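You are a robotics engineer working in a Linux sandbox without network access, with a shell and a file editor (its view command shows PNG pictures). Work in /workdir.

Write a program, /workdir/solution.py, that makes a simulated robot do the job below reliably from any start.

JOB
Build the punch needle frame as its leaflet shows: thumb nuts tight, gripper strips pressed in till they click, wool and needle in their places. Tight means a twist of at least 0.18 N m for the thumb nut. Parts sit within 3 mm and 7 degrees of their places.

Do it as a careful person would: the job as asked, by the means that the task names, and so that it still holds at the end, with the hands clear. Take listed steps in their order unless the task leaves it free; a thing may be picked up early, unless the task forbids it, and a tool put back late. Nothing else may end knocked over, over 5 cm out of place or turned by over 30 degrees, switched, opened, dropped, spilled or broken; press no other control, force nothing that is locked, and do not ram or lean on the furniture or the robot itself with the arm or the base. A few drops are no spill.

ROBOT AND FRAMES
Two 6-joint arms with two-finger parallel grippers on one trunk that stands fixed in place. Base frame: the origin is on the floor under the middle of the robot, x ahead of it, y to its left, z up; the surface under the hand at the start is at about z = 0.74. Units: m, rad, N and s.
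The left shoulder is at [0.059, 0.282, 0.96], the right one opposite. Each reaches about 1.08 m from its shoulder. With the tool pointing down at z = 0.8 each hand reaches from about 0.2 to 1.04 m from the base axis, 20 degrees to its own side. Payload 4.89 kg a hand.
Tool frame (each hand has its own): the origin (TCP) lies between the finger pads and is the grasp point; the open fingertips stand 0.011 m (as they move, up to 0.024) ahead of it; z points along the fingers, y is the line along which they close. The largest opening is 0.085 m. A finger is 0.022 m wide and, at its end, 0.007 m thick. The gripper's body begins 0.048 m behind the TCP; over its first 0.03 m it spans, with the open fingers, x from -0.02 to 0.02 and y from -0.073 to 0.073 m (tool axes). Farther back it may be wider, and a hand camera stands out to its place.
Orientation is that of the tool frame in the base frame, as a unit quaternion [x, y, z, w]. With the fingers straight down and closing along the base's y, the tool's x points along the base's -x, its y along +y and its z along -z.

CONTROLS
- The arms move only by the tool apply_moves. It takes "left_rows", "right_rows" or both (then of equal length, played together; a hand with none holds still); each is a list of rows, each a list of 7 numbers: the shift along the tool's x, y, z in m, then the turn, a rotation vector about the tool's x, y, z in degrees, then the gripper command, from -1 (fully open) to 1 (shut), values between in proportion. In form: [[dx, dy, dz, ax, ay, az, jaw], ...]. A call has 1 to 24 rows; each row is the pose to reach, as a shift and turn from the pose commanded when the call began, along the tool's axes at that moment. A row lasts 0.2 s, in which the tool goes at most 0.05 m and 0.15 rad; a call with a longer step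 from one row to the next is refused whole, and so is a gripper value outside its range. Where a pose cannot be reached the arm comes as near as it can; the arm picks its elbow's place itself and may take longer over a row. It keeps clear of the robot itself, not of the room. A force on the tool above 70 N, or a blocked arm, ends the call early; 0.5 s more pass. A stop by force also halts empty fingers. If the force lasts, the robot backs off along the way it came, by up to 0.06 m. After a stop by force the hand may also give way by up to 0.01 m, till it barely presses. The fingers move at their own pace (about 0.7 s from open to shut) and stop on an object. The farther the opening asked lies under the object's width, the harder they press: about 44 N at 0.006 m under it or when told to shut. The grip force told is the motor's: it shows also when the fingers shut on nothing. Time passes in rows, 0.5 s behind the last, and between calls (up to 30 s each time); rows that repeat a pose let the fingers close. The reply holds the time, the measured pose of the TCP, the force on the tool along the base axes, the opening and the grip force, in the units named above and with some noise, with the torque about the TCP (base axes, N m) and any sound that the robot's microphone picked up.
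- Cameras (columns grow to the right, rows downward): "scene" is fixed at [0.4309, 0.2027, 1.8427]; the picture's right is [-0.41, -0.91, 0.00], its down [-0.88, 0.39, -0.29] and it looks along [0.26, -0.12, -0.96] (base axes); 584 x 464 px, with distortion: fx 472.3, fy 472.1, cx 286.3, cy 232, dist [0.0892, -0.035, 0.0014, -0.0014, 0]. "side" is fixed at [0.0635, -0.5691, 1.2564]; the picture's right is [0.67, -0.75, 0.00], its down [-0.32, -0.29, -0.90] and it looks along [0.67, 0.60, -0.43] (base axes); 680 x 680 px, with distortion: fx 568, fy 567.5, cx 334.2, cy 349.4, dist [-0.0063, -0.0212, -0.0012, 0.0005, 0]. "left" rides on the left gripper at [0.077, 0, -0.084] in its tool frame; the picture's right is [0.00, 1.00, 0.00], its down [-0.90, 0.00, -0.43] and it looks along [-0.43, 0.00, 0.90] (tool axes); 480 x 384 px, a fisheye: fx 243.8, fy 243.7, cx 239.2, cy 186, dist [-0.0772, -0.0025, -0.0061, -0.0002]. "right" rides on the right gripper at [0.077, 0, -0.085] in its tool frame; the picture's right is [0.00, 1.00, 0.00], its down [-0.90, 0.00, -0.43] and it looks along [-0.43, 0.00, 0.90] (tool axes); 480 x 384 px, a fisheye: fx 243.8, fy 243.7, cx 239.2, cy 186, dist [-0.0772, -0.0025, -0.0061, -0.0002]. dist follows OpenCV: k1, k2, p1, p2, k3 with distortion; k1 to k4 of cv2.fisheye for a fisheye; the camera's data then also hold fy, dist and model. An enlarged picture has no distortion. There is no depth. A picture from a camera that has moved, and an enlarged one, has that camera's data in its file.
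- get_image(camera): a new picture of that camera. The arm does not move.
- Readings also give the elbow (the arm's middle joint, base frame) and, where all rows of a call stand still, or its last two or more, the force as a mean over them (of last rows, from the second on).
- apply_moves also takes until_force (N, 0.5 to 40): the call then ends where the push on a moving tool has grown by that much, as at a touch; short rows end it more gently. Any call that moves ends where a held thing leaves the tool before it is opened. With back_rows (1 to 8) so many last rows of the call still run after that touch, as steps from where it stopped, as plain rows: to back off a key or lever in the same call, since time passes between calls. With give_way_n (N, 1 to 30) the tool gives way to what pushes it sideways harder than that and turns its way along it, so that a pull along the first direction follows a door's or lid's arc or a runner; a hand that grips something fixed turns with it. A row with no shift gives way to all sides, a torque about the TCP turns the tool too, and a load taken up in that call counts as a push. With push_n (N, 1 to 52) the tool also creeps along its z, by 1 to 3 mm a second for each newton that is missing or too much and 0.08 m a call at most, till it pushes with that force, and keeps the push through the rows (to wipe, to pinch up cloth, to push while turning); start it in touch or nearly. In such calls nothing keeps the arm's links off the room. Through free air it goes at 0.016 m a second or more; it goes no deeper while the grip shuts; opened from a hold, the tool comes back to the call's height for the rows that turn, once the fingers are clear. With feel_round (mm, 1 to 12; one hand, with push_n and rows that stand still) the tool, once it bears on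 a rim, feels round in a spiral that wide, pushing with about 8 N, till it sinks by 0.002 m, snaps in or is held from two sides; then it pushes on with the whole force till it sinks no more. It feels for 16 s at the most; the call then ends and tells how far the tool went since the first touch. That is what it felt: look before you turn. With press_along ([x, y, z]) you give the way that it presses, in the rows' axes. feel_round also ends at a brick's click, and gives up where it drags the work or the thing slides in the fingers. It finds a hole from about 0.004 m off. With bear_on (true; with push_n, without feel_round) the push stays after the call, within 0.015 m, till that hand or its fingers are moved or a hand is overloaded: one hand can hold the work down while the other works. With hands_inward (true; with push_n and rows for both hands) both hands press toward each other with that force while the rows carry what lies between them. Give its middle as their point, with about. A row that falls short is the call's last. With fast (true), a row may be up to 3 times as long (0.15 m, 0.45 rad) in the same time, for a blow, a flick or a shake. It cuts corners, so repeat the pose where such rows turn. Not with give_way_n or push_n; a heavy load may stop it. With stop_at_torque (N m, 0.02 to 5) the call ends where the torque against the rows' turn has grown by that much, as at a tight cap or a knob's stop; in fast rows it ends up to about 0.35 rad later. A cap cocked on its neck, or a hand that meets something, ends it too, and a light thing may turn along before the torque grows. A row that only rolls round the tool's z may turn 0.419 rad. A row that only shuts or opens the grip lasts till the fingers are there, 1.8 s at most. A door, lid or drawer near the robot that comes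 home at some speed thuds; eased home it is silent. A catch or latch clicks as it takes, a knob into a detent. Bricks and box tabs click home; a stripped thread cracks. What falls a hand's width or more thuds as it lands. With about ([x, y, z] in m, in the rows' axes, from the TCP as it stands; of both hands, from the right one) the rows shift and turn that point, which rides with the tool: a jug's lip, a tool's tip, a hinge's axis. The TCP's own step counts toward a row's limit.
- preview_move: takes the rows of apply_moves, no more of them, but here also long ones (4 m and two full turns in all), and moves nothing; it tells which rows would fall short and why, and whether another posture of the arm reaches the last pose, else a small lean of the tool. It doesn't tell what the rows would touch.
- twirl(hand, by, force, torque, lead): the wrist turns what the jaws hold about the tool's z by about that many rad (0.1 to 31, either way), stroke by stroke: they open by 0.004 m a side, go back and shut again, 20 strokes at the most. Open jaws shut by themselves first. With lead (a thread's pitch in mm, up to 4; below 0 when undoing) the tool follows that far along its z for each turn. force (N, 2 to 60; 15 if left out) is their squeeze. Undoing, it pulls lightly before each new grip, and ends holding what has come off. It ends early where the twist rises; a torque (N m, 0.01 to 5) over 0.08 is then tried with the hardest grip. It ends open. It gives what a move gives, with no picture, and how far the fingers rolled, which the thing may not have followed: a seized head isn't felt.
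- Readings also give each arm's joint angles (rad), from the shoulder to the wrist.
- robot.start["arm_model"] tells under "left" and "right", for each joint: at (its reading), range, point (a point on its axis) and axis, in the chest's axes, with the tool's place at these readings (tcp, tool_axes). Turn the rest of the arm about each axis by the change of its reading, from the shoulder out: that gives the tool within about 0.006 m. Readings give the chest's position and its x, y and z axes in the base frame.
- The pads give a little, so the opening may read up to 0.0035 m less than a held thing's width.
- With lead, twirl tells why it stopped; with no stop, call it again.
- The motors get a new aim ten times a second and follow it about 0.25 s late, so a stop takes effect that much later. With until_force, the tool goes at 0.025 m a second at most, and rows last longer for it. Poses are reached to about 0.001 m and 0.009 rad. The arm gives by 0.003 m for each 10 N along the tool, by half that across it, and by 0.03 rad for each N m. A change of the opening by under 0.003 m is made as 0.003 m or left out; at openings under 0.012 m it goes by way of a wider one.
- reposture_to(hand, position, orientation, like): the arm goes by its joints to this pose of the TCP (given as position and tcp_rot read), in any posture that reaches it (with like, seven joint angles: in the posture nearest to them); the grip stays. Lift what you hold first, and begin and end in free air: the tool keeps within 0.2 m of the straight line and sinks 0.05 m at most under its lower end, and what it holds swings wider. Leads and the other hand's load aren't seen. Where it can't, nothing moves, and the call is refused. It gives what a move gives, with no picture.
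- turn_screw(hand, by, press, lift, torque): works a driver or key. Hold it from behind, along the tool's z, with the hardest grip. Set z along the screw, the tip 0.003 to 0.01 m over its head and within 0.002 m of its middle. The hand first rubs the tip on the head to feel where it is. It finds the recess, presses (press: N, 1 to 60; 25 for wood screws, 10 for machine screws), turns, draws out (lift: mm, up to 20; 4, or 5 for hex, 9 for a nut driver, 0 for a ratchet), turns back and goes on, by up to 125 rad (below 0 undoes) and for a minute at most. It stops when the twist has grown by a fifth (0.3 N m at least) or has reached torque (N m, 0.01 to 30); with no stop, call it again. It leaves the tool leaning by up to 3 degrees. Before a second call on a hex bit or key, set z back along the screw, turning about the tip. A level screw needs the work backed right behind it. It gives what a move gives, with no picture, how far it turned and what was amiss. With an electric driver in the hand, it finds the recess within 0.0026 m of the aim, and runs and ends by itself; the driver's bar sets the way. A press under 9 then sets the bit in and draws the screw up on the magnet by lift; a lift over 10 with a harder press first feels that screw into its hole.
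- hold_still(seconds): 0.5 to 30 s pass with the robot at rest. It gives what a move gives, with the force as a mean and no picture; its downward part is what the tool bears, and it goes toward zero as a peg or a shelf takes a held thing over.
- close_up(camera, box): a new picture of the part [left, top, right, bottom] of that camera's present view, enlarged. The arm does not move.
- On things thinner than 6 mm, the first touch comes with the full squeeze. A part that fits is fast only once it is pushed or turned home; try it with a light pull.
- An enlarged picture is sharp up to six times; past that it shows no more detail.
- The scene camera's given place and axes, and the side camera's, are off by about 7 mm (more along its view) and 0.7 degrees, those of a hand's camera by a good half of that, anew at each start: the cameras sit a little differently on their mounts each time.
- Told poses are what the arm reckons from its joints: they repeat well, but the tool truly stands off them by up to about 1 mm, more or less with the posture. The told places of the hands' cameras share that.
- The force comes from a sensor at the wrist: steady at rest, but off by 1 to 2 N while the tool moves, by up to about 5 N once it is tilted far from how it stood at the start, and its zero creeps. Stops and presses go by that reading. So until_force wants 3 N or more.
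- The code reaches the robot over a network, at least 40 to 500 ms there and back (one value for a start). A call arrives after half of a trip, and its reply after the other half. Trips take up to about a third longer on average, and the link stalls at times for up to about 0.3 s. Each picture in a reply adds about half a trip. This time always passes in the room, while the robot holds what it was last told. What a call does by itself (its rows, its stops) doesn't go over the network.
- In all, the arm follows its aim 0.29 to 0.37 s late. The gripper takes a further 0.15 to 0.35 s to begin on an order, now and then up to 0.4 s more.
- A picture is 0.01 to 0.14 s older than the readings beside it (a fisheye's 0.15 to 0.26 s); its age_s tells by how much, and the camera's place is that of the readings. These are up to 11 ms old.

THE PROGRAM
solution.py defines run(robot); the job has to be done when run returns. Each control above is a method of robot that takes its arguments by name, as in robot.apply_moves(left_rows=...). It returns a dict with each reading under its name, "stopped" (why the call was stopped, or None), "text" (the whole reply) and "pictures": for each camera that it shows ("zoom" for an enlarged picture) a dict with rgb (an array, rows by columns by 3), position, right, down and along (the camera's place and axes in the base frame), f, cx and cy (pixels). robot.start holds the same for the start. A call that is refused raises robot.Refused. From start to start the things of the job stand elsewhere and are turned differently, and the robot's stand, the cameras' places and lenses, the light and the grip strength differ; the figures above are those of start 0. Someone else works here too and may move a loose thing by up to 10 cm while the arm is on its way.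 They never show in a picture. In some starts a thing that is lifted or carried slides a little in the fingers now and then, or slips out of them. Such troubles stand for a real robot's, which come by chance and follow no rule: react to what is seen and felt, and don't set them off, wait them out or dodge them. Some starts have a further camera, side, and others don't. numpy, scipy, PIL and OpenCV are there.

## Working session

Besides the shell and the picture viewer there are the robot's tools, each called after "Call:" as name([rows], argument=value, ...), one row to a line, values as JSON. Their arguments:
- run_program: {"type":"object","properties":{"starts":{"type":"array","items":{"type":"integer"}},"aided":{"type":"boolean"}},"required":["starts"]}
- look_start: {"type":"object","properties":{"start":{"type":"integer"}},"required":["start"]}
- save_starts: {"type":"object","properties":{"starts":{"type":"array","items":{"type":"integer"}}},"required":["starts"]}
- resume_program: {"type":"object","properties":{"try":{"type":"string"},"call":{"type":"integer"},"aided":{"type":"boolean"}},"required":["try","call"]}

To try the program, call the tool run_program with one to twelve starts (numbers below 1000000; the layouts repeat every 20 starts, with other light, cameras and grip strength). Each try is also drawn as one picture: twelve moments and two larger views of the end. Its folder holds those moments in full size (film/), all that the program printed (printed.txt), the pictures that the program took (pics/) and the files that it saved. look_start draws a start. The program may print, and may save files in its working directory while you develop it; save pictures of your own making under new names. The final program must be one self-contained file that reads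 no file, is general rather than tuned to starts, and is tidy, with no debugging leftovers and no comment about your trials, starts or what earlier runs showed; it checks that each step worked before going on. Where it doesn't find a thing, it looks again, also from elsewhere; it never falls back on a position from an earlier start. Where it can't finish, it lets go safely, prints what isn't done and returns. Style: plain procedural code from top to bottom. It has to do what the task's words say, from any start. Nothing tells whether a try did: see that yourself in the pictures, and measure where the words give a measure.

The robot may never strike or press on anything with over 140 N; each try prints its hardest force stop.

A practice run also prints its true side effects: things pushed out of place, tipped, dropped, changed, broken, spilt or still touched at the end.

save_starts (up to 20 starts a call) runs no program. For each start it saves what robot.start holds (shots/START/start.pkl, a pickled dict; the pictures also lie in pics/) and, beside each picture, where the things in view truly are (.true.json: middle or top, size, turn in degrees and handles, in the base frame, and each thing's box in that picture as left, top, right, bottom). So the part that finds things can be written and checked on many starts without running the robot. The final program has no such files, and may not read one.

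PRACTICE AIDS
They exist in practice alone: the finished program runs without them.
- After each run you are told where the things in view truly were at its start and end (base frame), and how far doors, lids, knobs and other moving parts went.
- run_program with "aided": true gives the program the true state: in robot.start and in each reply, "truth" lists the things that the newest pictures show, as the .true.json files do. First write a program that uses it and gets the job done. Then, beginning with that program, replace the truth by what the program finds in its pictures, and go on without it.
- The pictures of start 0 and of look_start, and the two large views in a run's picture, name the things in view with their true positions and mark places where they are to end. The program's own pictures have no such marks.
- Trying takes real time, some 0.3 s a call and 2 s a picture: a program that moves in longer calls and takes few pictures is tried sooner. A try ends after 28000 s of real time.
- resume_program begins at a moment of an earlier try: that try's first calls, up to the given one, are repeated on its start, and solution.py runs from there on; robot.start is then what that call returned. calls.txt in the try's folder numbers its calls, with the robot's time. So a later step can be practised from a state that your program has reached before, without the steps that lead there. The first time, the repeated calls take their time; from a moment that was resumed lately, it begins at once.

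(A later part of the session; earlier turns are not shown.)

View /tmp/s.png

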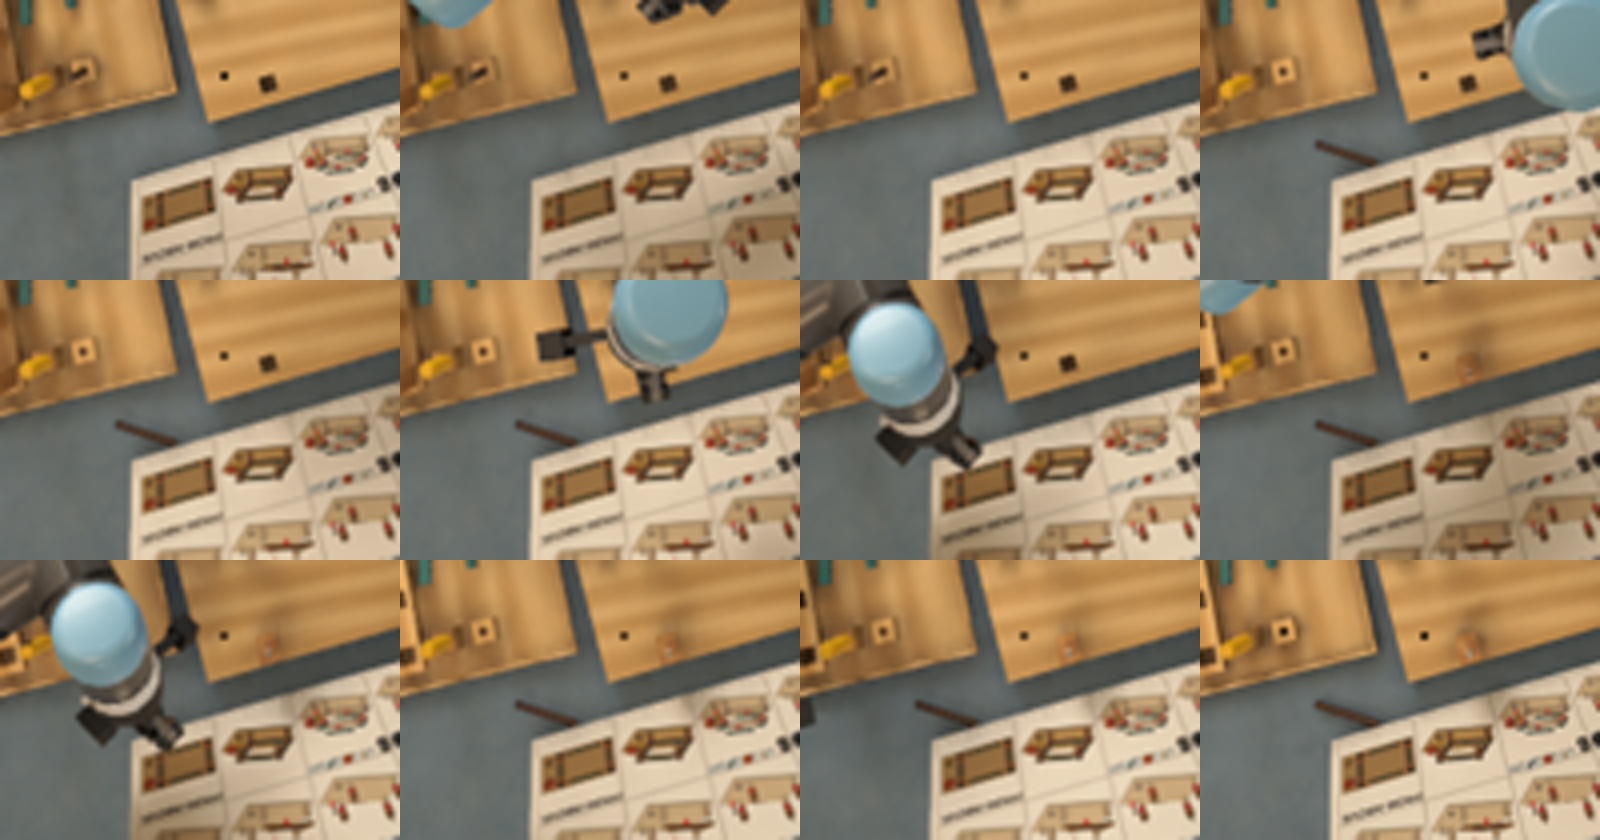

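```bash
cd /workdir; ls; wc -l src/*.py; cat src/p2_see.py
```

```text
__pycache__
build.sh
dev
dumptruth.py
lg.sh
mont.py
pics
runs
shots
solution.py
src
src_ctx5
src_ctx6
src_ctx7
src_ctx8
start0
   353 src/p0_shapes.py
   262 src/p1_arm.py
   599 src/p2_see.py
   252 src/p3_plan.py
   563 src/p4_job.py
  2029 total
# ---------------------------------------------------------------- seeing

LENS = pose((0.077, 0, -0.0845), (0, -0.4457, 0)) @ pose(turn=(0, 0, np.pi / 2))
SIGHT = unit(np.array([-0.22, 0, 1]))  # a line of sight that passes the fingers
GOOD, CLEAR = 0.45, 0.76  # qualities of a fit: to be believed, and beyond doubt

mount = {hand: np.eye(4) for hand in HANDS}  # how each camera sits off its told place
wood = {hand: np.array([0.23, -0.37, 5.24]) for hand in HANDS}  # the base's tint in each camera


def pixels(picture, points):
    """Where points, given in the camera's frame, show in the picture."""
    return points[..., :2] / np.maximum(points[..., 2:], 1e-3) * picture["f"] + picture["centre"]


def eye_of(picture):
    """The true pose of the camera that took a picture."""
    return picture["told"] @ mount[picture["hand"]]


def sample(image, at):
    """The image at those pixels, and which of them lie in it."""
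    column, row = np.rint(at[..., 0]).astype(int), np.rint(at[..., 1]).astype(int)
    inside = (column > 2) & (row > 2) & (column < image.shape[1] - 3) & (row < image.shape[0] - 3)
    return image[row * inside, column * inside], inside


def snap(hand, points, margin=0.01):
    """An enlarged picture of the points, with a mask of what the hands leave free."""
    camera = link["cameras"][hand]
    local = put(inv(tool[hand] @ LENS), points)
    angle = np.minimum(np.arctan2(norm(local[:, :2], axis=1), local[:, 2]), 0.8)
    at = unit(local[:, :2]) * (angle * (1 + camera["dist"][0] * angle ** 2) * camera["f"])[:, None]
    height, width = camera["rgb"].shape[:2]
    half = np.clip(np.ptp(at, axis=0).max() / 2 + margin / norm(local, axis=1).min() * camera["f"], 30, 165)
    middle = (at.min(0) + at.max(0)) / 2 + [camera["cx"], camera["cy"]]
    middle = np.clip(middle, half, [width - half, height - half])
    shot = call("close_up", camera=hand, box=[int(v) for v in (*middle - half, *middle + half)])["pictures"]["zoom"]
    axes = Rotation.from_matrix(np.stack([shot["right"], shot["down"], shot["along"]], 1))
    picture = dict(hand=hand, told=pose(shot["position"], axes.as_rotvec()), f=shot["f"],
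                   centre=np.array([shot["cx"], shot["cy"]]), rgb=shot["rgb"], maps={},
                   smooth=cv2.GaussianBlur(shot["rgb"].astype(np.float32), (0, 0), 0.7))
    free = np.ones(shot["rgb"].shape[:2], np.uint8)
    for block in gripper(readings[hand + "_opening"])[:9]:
        corners = put(inv(eye_of(picture)) @ tool[hand], shell(block, 1.0, -0.002))
        at = np.clip(pixels(picture, corners), -3000, 3000).astype(np.int32)
        cv2.fillConvexPoly(free, cv2.convexHull(at), 0)
    picture["free"] = free
    picture["beside"] = [(gripper(readings[OTHER[hand] + "_opening"]), tool[OTHER[hand]])]
    return picture


def outline(kind, eye):
    """Points and directions along the edges that an eye (in the thing's frame) sees of it."""
    edges = [kind["edges"]]
    for block in kind["solids"][kind["solids"][:, 6] > 0]:
        away = (eye - block[:3])[:2]
        radius_at_eye = block[3:5].mean() + (block[4] - block[3]) * (eye[2] - block[2]) / (2 * block[5])
        for side in (-1, 1) if norm(away) > 1.1 * abs(radius_at_eye) else ():
            angle = np.arctan2(away[1], away[0]) + side * np.arccos(radius_at_eye / norm(away))
            out = np.array([np.cos(angle), np.sin(angle), 0])
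            edges.append(stroke(block[:3] + out * block[3] - UP * block[5],
                                block[:3] + out * block[4] + UP * block[5], kind["spacing"]))
    edges = np.vstack(edges)
    return edges[~hidden(kind["own"], edges[:, :3], eye, 0.0003)]


def screens(picture, thing):
    """What may hide a thing in a picture: the other things, held or not, and the other hand."""
    return pack(picture["beside"] + [(t["kind"]["solids"], t["pose"]) for t in things if t is not thing])


def unhidden(picture, screen, seen_as, points):
    """Which of a thing's points show; seen_as is its pose in the camera's frame."""
    eye = eye_of(picture)
    free, inside = sample(picture["free"], pixels(picture, put(seen_as, points)))
    return inside & (free > 0) & ~hidden(screen, put(eye @ seen_as, points), eye[:3, 3], 0.0007)


def match_edges(picture, kind, screen, seen_as, width):
    """Pairs the outline with the steps in colour nearby: points, normals, pixels and weights."""
    edges = outline(kind, inv(seen_as)[:3, 3])
    edges = edges[unhidden(picture, screen, seen_as, edges[:, :3])]
    at = pixels(picture, put(seen_as, edges[:, :3]))
    along = unit(pixels(picture, put(seen_as, edges[:, :3] + 1e-4 * edges[:, 3:])) - at)
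    normal = along[:, ::-1] * [1, -1]
    if not len(edges):
        return edges[:, :3], normal, at, np.zeros(0)
    offsets = np.arange(-int(2.5 * width) - 3, int(2.5 * width) + 4)
    profile = 0
    for aside in (-1.2, 0, 1.2):
        line = ((at + aside * along)[:, None] + offsets[:, None] * normal[:, None]).astype(np.float32)
        profile += cv2.remap(picture["smooth"], line, None, cv2.INTER_LINEAR, borderMode=cv2.BORDER_REPLICATE) / 3
    change = norm(profile[:, 2:] - profile[:, :-2], axis=2)
    before, here, after = change[:, :-2], change[:, 1:-1], change[:, 2:]
    peak = (here > before) & (here >= after) & (here > 7)
    offsets = offsets[2:-2] + peak * 0.5 * (before - after) / np.minimum(before - 2 * here + after, -1e-6)
    best = np.arange(len(at)), (np.minimum(here * peak, 60) * np.exp(-0.5 * (offsets / (1.5 * width)) ** 2)).argmax(1)
    return edges[:, :3], normal, at + offsets[best][:, None] * normal, np.minimum((here * peak)[best], 40) / 40


def align(views, seen_as, leeway, reach):
    """Fits x so that for each of the views (picture, thing) the thing, at its pose seen_as(x) in the camera's
    frame, meets the edges. leeway is how far each x is likely from 0; reach is how far off the edges may be, in m."""
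    x, leeway = np.zeros(len(leeway)), np.array(leeway)
    screen = [screens(picture, thing) for picture, thing in views]
    widest = max(reach * p["f"] / norm(put(T, t["kind"]["middle"])) for (p, t), T in zip(views, seen_as(x)))
    for width in np.r_[np.geomspace(max(widest, 1.5), 1, 6), 1]:
        pairs = [match_edges(p, t["kind"], s, T, width) for (p, t), s, T in zip(views, screen, seen_as(x))]

        def misfit(x):
            return np.concatenate([((pixels(p, put(T, points)) - at) * normal).sum(1)
                                   for (p, _), T, (points, normal, at, _) in zip(views, seen_as(x), pairs)])

        errors, strength, step = misfit(x), np.concatenate([pair[3] for pair in pairs]), 0 * x
        slopes = np.stack([(misfit(x + 1e-5 * axis) - errors) / 1e-5 for axis in np.eye(len(x))], 1)
        for _ in range(6):
            weights = 0.1 * strength / (1 + ((errors + slopes @ step) / width) ** 2) ** 2 / width
            normal_matrix = slopes.T @ (slopes * weights[:, None]) + np.diag(leeway ** -2.0)
            step = -np.linalg.solve(normal_matrix, slopes.T @ (weights * errors) + x / leeway ** 2)
        x = x + step
    return x


def tints(rgb):
    """Colours as log red/green, log blue/green and log green."""
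    logs = np.log(rgb.astype(np.float32) + 8)
    return np.stack([logs[..., 0] - logs[..., 1], logs[..., 2] - logs[..., 1], logs[..., 1]], -1)


def likeness(rgb, hand, kind):
    """From 0 to 1: how well colours go with that kind of thing."""
    tint, spread = kind["tint"]
    glare = np.interp(rgb[..., :1], (240, 253), (1, 1.8))
    return np.exp(-(((tints(rgb) - wood[hand] - tint) / spread / glare) ** 2).sum(-1) ** 2 / 8)


def quality(picture, parts):
    """From 0 to 1: how well the picture's edges and colours bear out the parts at their poses."""
    found = []
    for part in parts:
        kind, seen_as, screen = part["kind"], inv(eye_of(picture)) @ part["pose"], screens(picture, part)
        slack = max(1.2, 0.0007 * picture["f"] / norm(put(seen_as, kind["middle"])))
        points, normal, at, strength = match_edges(picture, kind, screen, seen_as, slack / 1.2)
        met = (norm(pixels(picture, put(seen_as, points)) - at, axis=1) < slack) * np.minimum(2 * strength, 1)
        skin = kind["skin"][~hidden(kind["own"], kind["skin"], inv(seen_as)[:3, 3], 0.0003)]
        skin = skin[unhidden(picture, screen, seen_as, skin)]
        colours = sample(picture["smooth"], pixels(picture, put(seen_as, skin)))[0]
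        found.append((met, normal, likeness(colours, picture["hand"], kind)))
    met, normal, alike = (np.concatenate(column) for column in zip(*found))
    if len(met) < 20 or len(alike) < 3:
        return 0.0
    by_direction = inv(normal.T @ normal + np.eye(2)) @ ((normal.T * met) @ normal + 0.5 * np.eye(2))
    weakest = np.linalg.eigvals(by_direction).real.min()
    return met.mean() ** 0.65 * weakest ** 0.35 * min(1, (0.7 if parts[0].get("hand") else 0.5) + alike.mean())


def refit(pictures, thing, leeway, reach, frame=None):
    """Corrects a thing's pose (the base's with the legs and rails on it); leeway holds for shifts and turns
    in frame (default: about its middle, in base axes). Returns the worst of the pictures' qualities."""
    frame = pose(middle_of(thing)) if frame is None else frame
    move(thing, thing["pose"])
    parts = [thing] + [t for t in riders(thing) if t["name"] in ("leg", "long rail", "short rail")]
    views = list(itertools.product(pictures, parts))
    chains = [(inv(eye_of(p)) @ frame, inv(frame) @ t["pose"]) for p, t in views]

    def seen_as(x):
        change = pose(x[:3], x[3:])
        return [outer @ change @ inner for outer, inner in chains]

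    x = align(views, seen_as, leeway, reach)
    move(thing, frame @ pose(x[:3], x[3:]) @ chains[0][1])
    return min(quality(picture, parts) for picture in pictures)


def settle(pictures, thing, leeway, scatter, tries, frame=None, enough=CLEAR):
    """Refits a thing, and until the fit is good enough does so again from poses scattered around; keeps the best."""
    frame = pose(middle_of(thing)) if frame is None else frame
    start, chance = thing["pose"], np.random.default_rng(0)
    best = (-1, 0.0, start)
    for k in range(tries):
        size = 0 if k < 2 else 0.3 + 0.7 * k / tries
        x = size * chance.normal(size=6) * scatter
        around = best[2] if k % 2 else start
        thing["pose"] = frame @ pose(x[:3], x[3:]) @ inv(frame) @ around
        score = refit(pictures, thing, leeway, 0.003, frame)
        change = inv(frame) @ thing["pose"] @ inv(start) @ frame
        far = norm(np.r_[change[:3, 3], turn_of(change)] / np.add(scatter, leeway))
        best = max(best, (score - 0.04 * far, score, thing["pose"]), key=lambda trial: trial[0])
        if best[1] > enough:
            break
    move(thing, best[2])
    return best[1]


def coarse_maps(picture, scale):
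    """The picture shrunk, and for eight directions how clear an edge runs near each pixel."""
    if scale not in picture["maps"]:
        small = cv2.resize(picture["smooth"], None, fx=scale, fy=scale, interpolation=cv2.INTER_AREA)
        dx, dy = (cv2.Sobel(small, -1, *order) / 4 for order in ((1, 0), (0, 1)))
        change = [norm(np.cos(a) * dx + np.sin(a) * dy, axis=2) for a in np.arange(8) * np.pi / 8]
        clear = np.clip((np.stack(change, -1) - np.stack(change[4:] + change[:4], -1) - 4) / 24, 0, 1)
        clear = 0.6 * cv2.dilate(clear, np.ones((3, 3))) + 0.4 * clear
        free = cv2.resize(picture["free"], small.shape[1::-1], interpolation=cv2.INTER_NEAREST)
        picture["maps"][scale] = small, np.float32(np.vstack(clear.transpose(2, 0, 1))), np.float32(free)
    return picture["maps"][scale]


def guesses(picture, name, around, radius, upset=False):
    """Likely poses of such a thing within radius of a point, each after its rough score.
    An upset thing may lie on any side, and on top of others; a long one may lean on them."""
    kind, eye = KINDS[name], eye_of(picture)
    view, step = inv(eye), np.clip(kind["size"] / 50, 0.002, 0.006)
    scale = min(1.0, round(2 * norm(eye[:3, 3] - around) / picture["f"] / step * 20) / 20 + 0.05)
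    small, clear, free = coarse_maps(picture, scale)
    alike = np.float32(likeness(small, picture["hand"], kind)) * free
    alike_nearby = cv2.dilate(alike, np.ones([int(0.032 / step) + 1] * 2))
    spots = grid(*[np.arange(-radius, radius + step, step) + middle for middle in around[:2]], [TABLE])
    if name not in FIXTURES:
        spots[:, 2] = floor_at(spots)
    if upset:
        tops = np.c_[spots[:, :2], top_at(spots, 0.3 * kind["size"])]
        spots = np.vstack([spots, tops[tops[:, 2] > TABLE + 0.04]])
    beside_tall = upset and (top_at(spots, 0.4 * kind["size"]) > spots[:, 2] + 0.06)

    def where(points, shifts):
        """The shrunk picture's pixels of the points, for each of the shifts."""
        local = [np.add.outer(a, b, dtype=np.float32) for a, b in zip(put(view, shifts).T, view[:3, :3] @ points.T)]
        zoom, centre = np.float32(picture["f"] * scale) / local[2], np.float32((picture["centre"] + 0.5) * scale - 0.5)
        return local[0] * zoom + centre[0], local[1] * zoom + centre[1]

    def read(image, at):
        return cv2.remap(image, *at, cv2.INTER_NEAREST)

    found, rests = [], kind["rests"][:None if upset else 1]
    slopes = (0.4, 0.65) if upset and kind["size"] > 0.15 else ()
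    leaning = [resting(kind["hull"], pose(turn=(0, slope, 0)) @ rest) for slope in slopes for rest in rests]
    for k, rest in enumerate(rests + leaning):
        upright = rest[2, 2] > 0.99
        span = 2 * np.pi / (kind["folds"] if upright else 1)
        extent = norm(put(rest, kind["hull"])[:, :2], axis=1).max()
        count = 1 if upright and kind["folds"] > 4 else int(span * extent / step / 1.5) + 1
        yaws = np.linspace(0, span, count, endpoint=False)
        hopeful, inside = sample(alike_nearby, np.hstack(where(put(rest, [kind["middle"]]), spots)))
        places = spots[inside & (hopeful > 0.5) & (beside_tall | (k < len(rests)))]
        tiles = np.floor((places[:, :2] - around[:2]) / max(0.08, extent) + 0.5) @ [1, 100]
        for tile, yaw in itertools.product(np.unique(tiles), yaws):
            shifts = places[tiles == tile]
            T = flat(0, 0, 0, yaw) @ rest
            local_eye = put(inv(T), eye[:3, 3] - shifts.mean(0))
            skin = kind["skin"][::len(kind["skin"]) // 60 + 1]
            at = where(put(T, skin[~hidden(kind["own"], skin, local_eye, 0.0003)]), shifts)
            colour = np.minimum(read(alike, at).sum(1) / np.maximum(read(free, at).sum(1), 1) / 0.7, 1)
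            shifts, colour = shifts[colour > 0.5], colour[colour > 0.5]
            if not len(shifts):
                continue
            edges = outline(kind, local_eye)
            edges = edges[::len(edges) // 70 + 1]
< truncated lines 283-330 >
...3, 0.001, 0.003, 0.004, 0.1, 0.01), (0.007, 0, 0.007, 0, 0.9, 0), 50)]


def lies_low(kind, T):
    """Whether a thing lies flat on the table or a floor."""
    return np.abs(T[2, :3]).max() > 0.9999 and put(T, kind["hull"])[:, 2].min() < floor_at(T[None, :3, 3])[0] + 0.002


def spot(views, name, upset=False, leeway=LEVEL):
    """Adds and returns the clearest such thing, not known yet, in the views (picture, point, radius); or None."""
    kind, trials, finds = KINDS[name], [], []
    reach, scatter = np.clip(kind["size"] / 60, 0.002, 0.005), max(0.003, kind["size"] / 30)
    for picture, around, radius in views:
        for rough, T in (upset_guesses if upset else guesses)(picture, name, around, radius):
            trial, raised = dict(name=name, kind=kind, pose=T), upset and not lies_low(kind, T)
            score = refit([picture], trial, UNSURE if raised else leeway, reach)
            if score > (0.3 if raised else GOOD) and has_room(trial):
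                trials.append((score + 2 * rough, rough, picture, trial, raised))
    for _, rough, picture, trial, raised in sorted(trials, key=lambda entry: -entry[0])[:5 if upset else 1]:
        spread = (scatter, scatter, 0.005 * raised, 0, 0, 0.01)
        score = settle([picture], trial, UNSURE if raised else leeway, spread, 30, enough=0.9)
        if score > GOOD and has_room(trial):
            finds.append((score + rough - 0.03 * raised, trial["pose"]))
    return add(name, max(finds, key=lambda pair: pair[0])[1]) if finds else None


def relocate(picture, fixture):
    """Finds a fixture again that may have been moved; it keeps its pose unless it clearly was."""
    before, trials = fixture["pose"], []
    for _, T in [(1, before)] + guesses(picture, fixture["name"], before[:3, 3], 0.13):
        T = flat(*T[:2, 3], before[2, 3], turn_of(T)[2])
        fixture["pose"] = min((T, T @ flat(0, 0, 0, np.pi)), key=lambda T: apart(T, before)[1])
        trials.append((refit([picture], fixture, LEVEL, 0.005) + 0.03 * (not trials), fixture["pose"]))
    fixture["pose"] = max(trials, key=lambda pair: pair[0])[1]
    score = settle([picture], fixture, LEVEL, (0.01, 0.01, 0, 0, 0, 0.01), 30, enough=0.9)
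    off, askew = apart(fixture["pose"], before)
    move(fixture, fixture["pose"] if score > GOOD and (off > 0.003 or askew > 0.015) else before)


def viewpoint(hand, point, distance, like):
    """A tool pose, as like the given one as reach and room allow, whose camera looks at the point."""
    poses, costs = [], []
    for lean, yaw in itertools.product(LEANS, np.arange(-5, 7) * np.pi / 6):
        T = pose(turn=lean) @ flat(0, 0, 0, yaw) @ pose(turn=turn_of(like))
        poses.append(shifted(T, point - put(T, LENS[:3, 3] + distance * SIGHT)))
        costs.append(norm(lean) + 0.3 * abs(yaw))
    spare, _, _, joints = posture(hand, np.array(poses))
    packed, balls = obstacles(), hand_balls(hand)
    usable = (spare > 0.01) & (arm_clearance(packed, joints) > 0.02)
    for k in np.argsort(costs):
        if usable[k] and poses[k][2, 2] < -0.5 and clearance(packed, poses[k], balls, 0.02) >= 0.02:
            return poses[k]
    raise Setback(f"the {hand} hand cannot look there")


def look(hand, point, distance, radius, like=DOWN):
    """Goes to look at what lies within radius of a point."""
    travel(hand, viewpoint(hand, point, distance, like))
    return snap(hand, point + radius * np.array([[1, 0, 0], [-1, 0, 0], [0, 1, 0], [0, -1, 0]]), 0)


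def calibrate(hand, base):
    """Finds how the camera truly sits on the hand, and the wood's colour, from views of the base."""
    pictures, sightings = [], []
    views = (0, 0, 0, 0.4), (1.4, 0.3, 0.04, 0.3), (0, -0.3, 0, 0.27), (-1.4, 0, -0.04, 0.3)
    for yaw, lean, aside, distance in views:
        point = put(base["pose"], (aside, 0, 0))
        like = flat(0, 0, 0, yaw) @ DOWN @ pose(turn=(0, lean, 0))
        picture = look(hand, point, distance, 0.2, like)
        before = base["pose"]
        forget(base)
        seen = spot([(picture, before[:3, 3], 0.025)], "base", leeway=UNSURE)
        things[:] = [t for t in things if t["name"] != "base"] + [base]
        if seen:
            pictures.append(picture)
            sightings.append(inv(eye_of(picture)) @ seen["pose"])
    if len(pictures) < 3:
        raise Setback("the base does not show where it was")
    corners = shell(base["kind"]["solids"][0], 1.0)
    leeway = np.array([0.02, 0.02, 0.001, 1e-4, 1e-4, 0.1] + [0.004] * 3 + [0.008] * 3)

    def seen_as(x):
        return [inv(p["told"] @ pose(x[6:9], x[9:])) @ base["pose"] @ pose(x[:3], x[3:6]) for p in pictures]

    def misfit(x):
        errors = [pixels(p, put(T, corners)) - pixels(p, put(S, corners))
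                  for p, T, S in zip(pictures, seen_as(x), sightings)]
        return np.r_[np.ravel(errors) / 3, x / leeway]

    rough = least_squares(misfit, np.zeros(12), x_scale=leeway, loss="soft_l1").x
    x = rough + align([(picture, base) for picture in pictures], lambda x: seen_as(rough + x), leeway, 0.004)
    base["pose"], mount[hand] = base["pose"] @ pose(x[:3], x[3:6]), pose(x[6:9], x[9:])
    if min(quality(picture, [base]) for picture in pictures) < GOOD:
        raise Setback("the views of the base do not agree")
    board = grid(np.linspace(-0.12, 0.1, 20), np.linspace(-0.06, 0.06, 20), [0])
    at = pixels(pictures[0], put(inv(eye_of(pictures[0])) @ base["pose"], board))
    wood[hand] = np.median(tints(sample(pictures[0]["smooth"], at)[0]), 0)


def find_pins(pictures, strip):
    """Rolls a strip's pose to the side on which the pictures show its rows of pins."""
    kind, T = strip["kind"], strip["pose"]
    along = np.arange(0.005 - kind["size"] / 2, kind["size"] / 2 - 0.005, 0.0005)
    rolls = [turned(T, T[:3, 0] * k * np.pi / 2, middle_of(strip)) for k in range(4)]
    ripples = []
    for roll in rolls:
        ripple = 0
        for picture, row in itertools.product(pictures, (-0.0035, 0, 0.0035)):
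            seen_as, strongest = inv(eye_of(picture)) @ roll, 0
            for aside, height in itertools.product((-0.0007, 0, 0.0007), (0.0145, 0.0153)):
                line = grid(along, [row + aside], [height])
                shows = unhidden(picture, screens(picture, strip), seen_as, line)
                shows &= ~hidden(kind["own"], line, inv(seen_as)[:3, 3], 0)
                if shows.sum() > 60:
                    grey = sample(picture["rgb"], pixels(picture, put(seen_as, line[shows])))[0].mean(1)
                    steps = np.clip(np.diff(grey), -60, 60)
                    strongest = max(strongest, abs((steps * np.exp(2j * np.pi * along[shows][1:] / 0.004)).mean()))
            ripple += strongest
        ripples.append(ripple)
    if max(ripples) < 2:
        ripples = [-roll[2, 2] for roll in rolls]
    strip["pose"] = rolls[int(np.argmax(ripples))]


def nearer_hand(point):
    return "left" if point[1] > 0.05 else "right"


def picture_of(hand, thing, margin=0.02):
    return snap(hand, put(thing["pose"], thing["kind"]["hull"]), margin)


def two_views(hand, thing, margin):
    """Pictures of a thing from aslant and from above."""
    yaw, pictures = np.arcsin(length_of(thing)[1]), []
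    for lean in ((0.4 * HANDS[hand], 0, 0), (0, 0, 0)):
        like = flat(0, 0, 0, yaw) @ DOWN @ pose(turn=lean)
        travel(hand, viewpoint(hand, middle_of(thing), 0.19 + 0.35 * thing["kind"]["size"], like))
        pictures.append(picture_of(hand, thing, margin))
    return pictures


def measure(pictures, thing, stages=LYING, frame=None):
    """Fits a thing in stages that give it more and more freedom, and returns the quality of the fit. A stage is
    run only if the quality so far is under its bar, and counts only if it does clearly better."""
    start, score = thing["pose"], -1
    for bar, leeway, scatter, tries in stages:
        if score < bar:
            kept, thing["pose"] = thing["pose"], thing["pose"] if score > GOOD else start
            freer = settle(pictures, thing, leeway, scatter, tries, frame)
            thing["pose"], score = (thing["pose"], freer) if freer > score + 0.06 else (kept, score)
    return score


def share_shown(picture, thing):
    """How much of a thing's outline a picture would show."""
    seen_as = inv(eye_of(picture)) @ thing["pose"]
    edges = outline(thing["kind"], inv(seen_as)[:3, 3])
    return unhidden(picture, screens(picture, thing), seen_as, edges[:, :3]).mean()


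def scan_along(picture, thing, pads):
    """The pose that fits best of those that a held thing comes to by sliding along its length."""
    start, size, trials = thing["pose"], thing["kind"]["size"], []
    for shift in np.arange(-size / 3, size / 3, 0.005):
        thing["pose"] = shifted(start, shift * start[:3, 2 if thing["kind"]["folds"] > 2 else 0])
        trials.append((refit([picture], thing, HELD[1][1], 0.003, pads), thing["pose"]))
    return max(trials, key=lambda pair: pair[0])[1]


def reconsider(pictures, thing, score):
    """Tries whether a thing lies upside down or, if its fit is not clear, otherwise than was thought."""
    rivals = [turned(thing["pose"], np.pi * thing["pose"][:3, 0], middle_of(thing))] * (thing["name"] == "nut")
    forget(thing)
    if score < CLEAR:
        rivals += [T for _, T in upset_guesses(pictures[-1], thing["name"], middle_of(thing), 0.04)]
    trials = [dict(thing, pose=T) for T in rivals]
    trials = [(refit(pictures, trial, UNSURE, 0.004), trial) for trial in trials]
    things.append(thing)
    for better, trial in sorted(trials, key=lambda pair: -pair[0]):
        before, thing["pose"] = thing["pose"], trial["pose"]
        if better > max(score + 0.03, GOOD) and has_room(thing):
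            return measure(pictures, thing)
        thing["pose"] = before
    return score


def examine(thing):
    """Measures a loose thing from two sides; forgets it, and returns None, if the pictures do not bear it out."""
    for _ in range(2):
        expected = middle_of(thing)
        try:
            pictures = two_views(nearer_hand(expected), thing, 0.03)
        except Setback:
            return forget(thing)
        score = reconsider(pictures, thing, measure(pictures, thing))
        if score < GOOD or norm(middle_of(thing) - expected) < 0.012:
            break
    if "strip" in thing["name"]:
        find_pins(pictures, thing)
        score = measure(pictures, thing)
    if score < GOOD:
        return forget(thing)
    thing["quality"] = score
    level(thing)
    return thing


def level(thing):
    """Takes a thing that lies nearly flat, and nearly on a floor or in its socket, to do so exactly."""
    T, middle = thing["pose"], middle_of(thing)
    axis = np.abs(T[2, :3]).argmax()
    lean = np.cross(T[:3, axis] * np.sign(T[2, axis]), UP)
    if norm(lean) < 0.05 and norm(lean) * thing["kind"]["size"] < 0.004:
        thing["pose"] = turned(T, lean, middle)
        sockets = [(rack["pose"] @ socket)[:3, 3] for rack in named("rack")
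                   for name, socket in SOCKETS if name == thing["name"]]
        support = max([*floor_at(middle[None])] + [z for *xy, z in sockets if norm(middle[:2] - xy) < 0.01])
        gap = put(thing["pose"], thing["kind"]["hull"])[:, 2].min() - support
        thing["pose"] = shifted(thing["pose"], -gap * UP * (abs(gap) < 0.0035))


def hunt(name, hint, everywhere):
    """Searches for such a thing near the hint, or all over the table, from two sides. A find that is not clear
    counts only if no better one turns up. None if there is none."""
    centre, finds = named("base")[0]["pose"][:3, 3], []
    points = grid(centre[0] + np.array([-0.24, 0.02]), centre[1] + np.arange(-2, 3) * 0.27, [TABLE])
    points = [np.r_[hint[:2], TABLE], *points[np.argsort(norm(points - hint, axis=1))][:None if everywhere else 2]]
    for yaw, point in itertools.product((0, 1.5), points):
        with suppress(Setback):
            picture = look(nearer_hand(point), point, 0.38, 0.21, flat(0, 0, 0, yaw) @ DOWN)
            thing = spot([(picture, point, 0.19)], name, upset=True)
            if thing and examine(thing):
                forget(thing)
                finds += [dict(thing, stray=thing["quality"] < 0.85)] * has_room(thing)
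        if finds and finds[-1]["quality"] > CLEAR:
            break
    things.extend(sorted(finds, key=lambda thing: thing["quality"])[-1:])
    return things[-1] if finds else None


def find_base():
    """Finds the base and sets up both hand cameras on it."""
    for x, y, yaw in ((0.72, 0.1, 0), (0.62, -0.15, 0), (0.62, 0.35, 0), (0.72, 0.1, 1.5), (0.55, 0.1, -1.5)):
        point = np.array([x, y, TABLE])
        picture = look(nearer_hand(point), point, 0.5, 0.3, flat(0, 0, 0, yaw) @ DOWN)
        base = spot([(picture, point, 0.2)], "base", leeway=UNSURE)
        if base:
            base["pose"] = flat(*base["pose"][:2, 3], TABLE + 0.024, turn_of(base["pose"])[2])
            try:
                for hand in HANDS:
                    calibrate(hand, base)
                return base
            except Setback:
                forget(base)
    raise Setback("the base was not found")


def check_trays():
    """Looks whether a tray has been moved; what is in it has then moved with it."""
    for holder in named("wide tray", "narrow tray"):
        before = holder["pose"]
        contents = [t for t in named("rack", *HOLDS) if not t["hand"] and is_over(holder, middle_of(t))]
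        with suppress(Setback):
            relocate(look(nearer_hand(before[:3, 3]), before[:3, 3], 0.45, 0.28), holder)
        for thing in contents:
            thing["pose"] = holder["pose"] @ inv(before) @ thing["pose"]


def survey(base):
    """Finds the trays around the base, and the parts in and near them."""
    views, racks = [], []
    for hand, x, y, name in (("right", -0.06, -0.33, "wide tray"), ("right", -0.2, 0, "narrow tray"),
                             ("left", -0.05, 0.36, "wide tray")):
        point = np.r_[base["pose"][:2, 3] + [x, y], TABLE]
        for yaw in (0, 1.5):
            views.append((look(hand, point, 0.45, 0.26, flat(0, 0, 0, yaw) @ DOWN), point, 0.3))
            holder = spot([(views[-1][0], point, 0.14)], name)
            if holder:
                holder["pose"] = flat(*holder["pose"][:2, 3], TABLE, turn_of(holder["pose"])[2])
                break
    for holder, (picture, _, _), yaw in itertools.product(named("wide tray"), views, (0, np.pi)):
        T = holder["pose"] @ flat(0, 0, 0, yaw)
        trials = [dict(name=name, kind=KINDS[name], pose=T @ socket) for name, socket in SOCKETS]
        racks.append((np.mean([refit([picture], trial, CLOSE, 0.002) for trial in trials]), T))
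    if racks and max(score for score, _ in racks) > 0.3:
        T = max(racks, key=lambda pair: pair[0])[1]
        for name, socket in [("rack", np.eye(4))] + SOCKETS:
            add(name, T @ socket)
    for name, count in LOOSE_PARTS.items():
        for _ in range(count):
            spot(views, name, upset="strip" in name)
```

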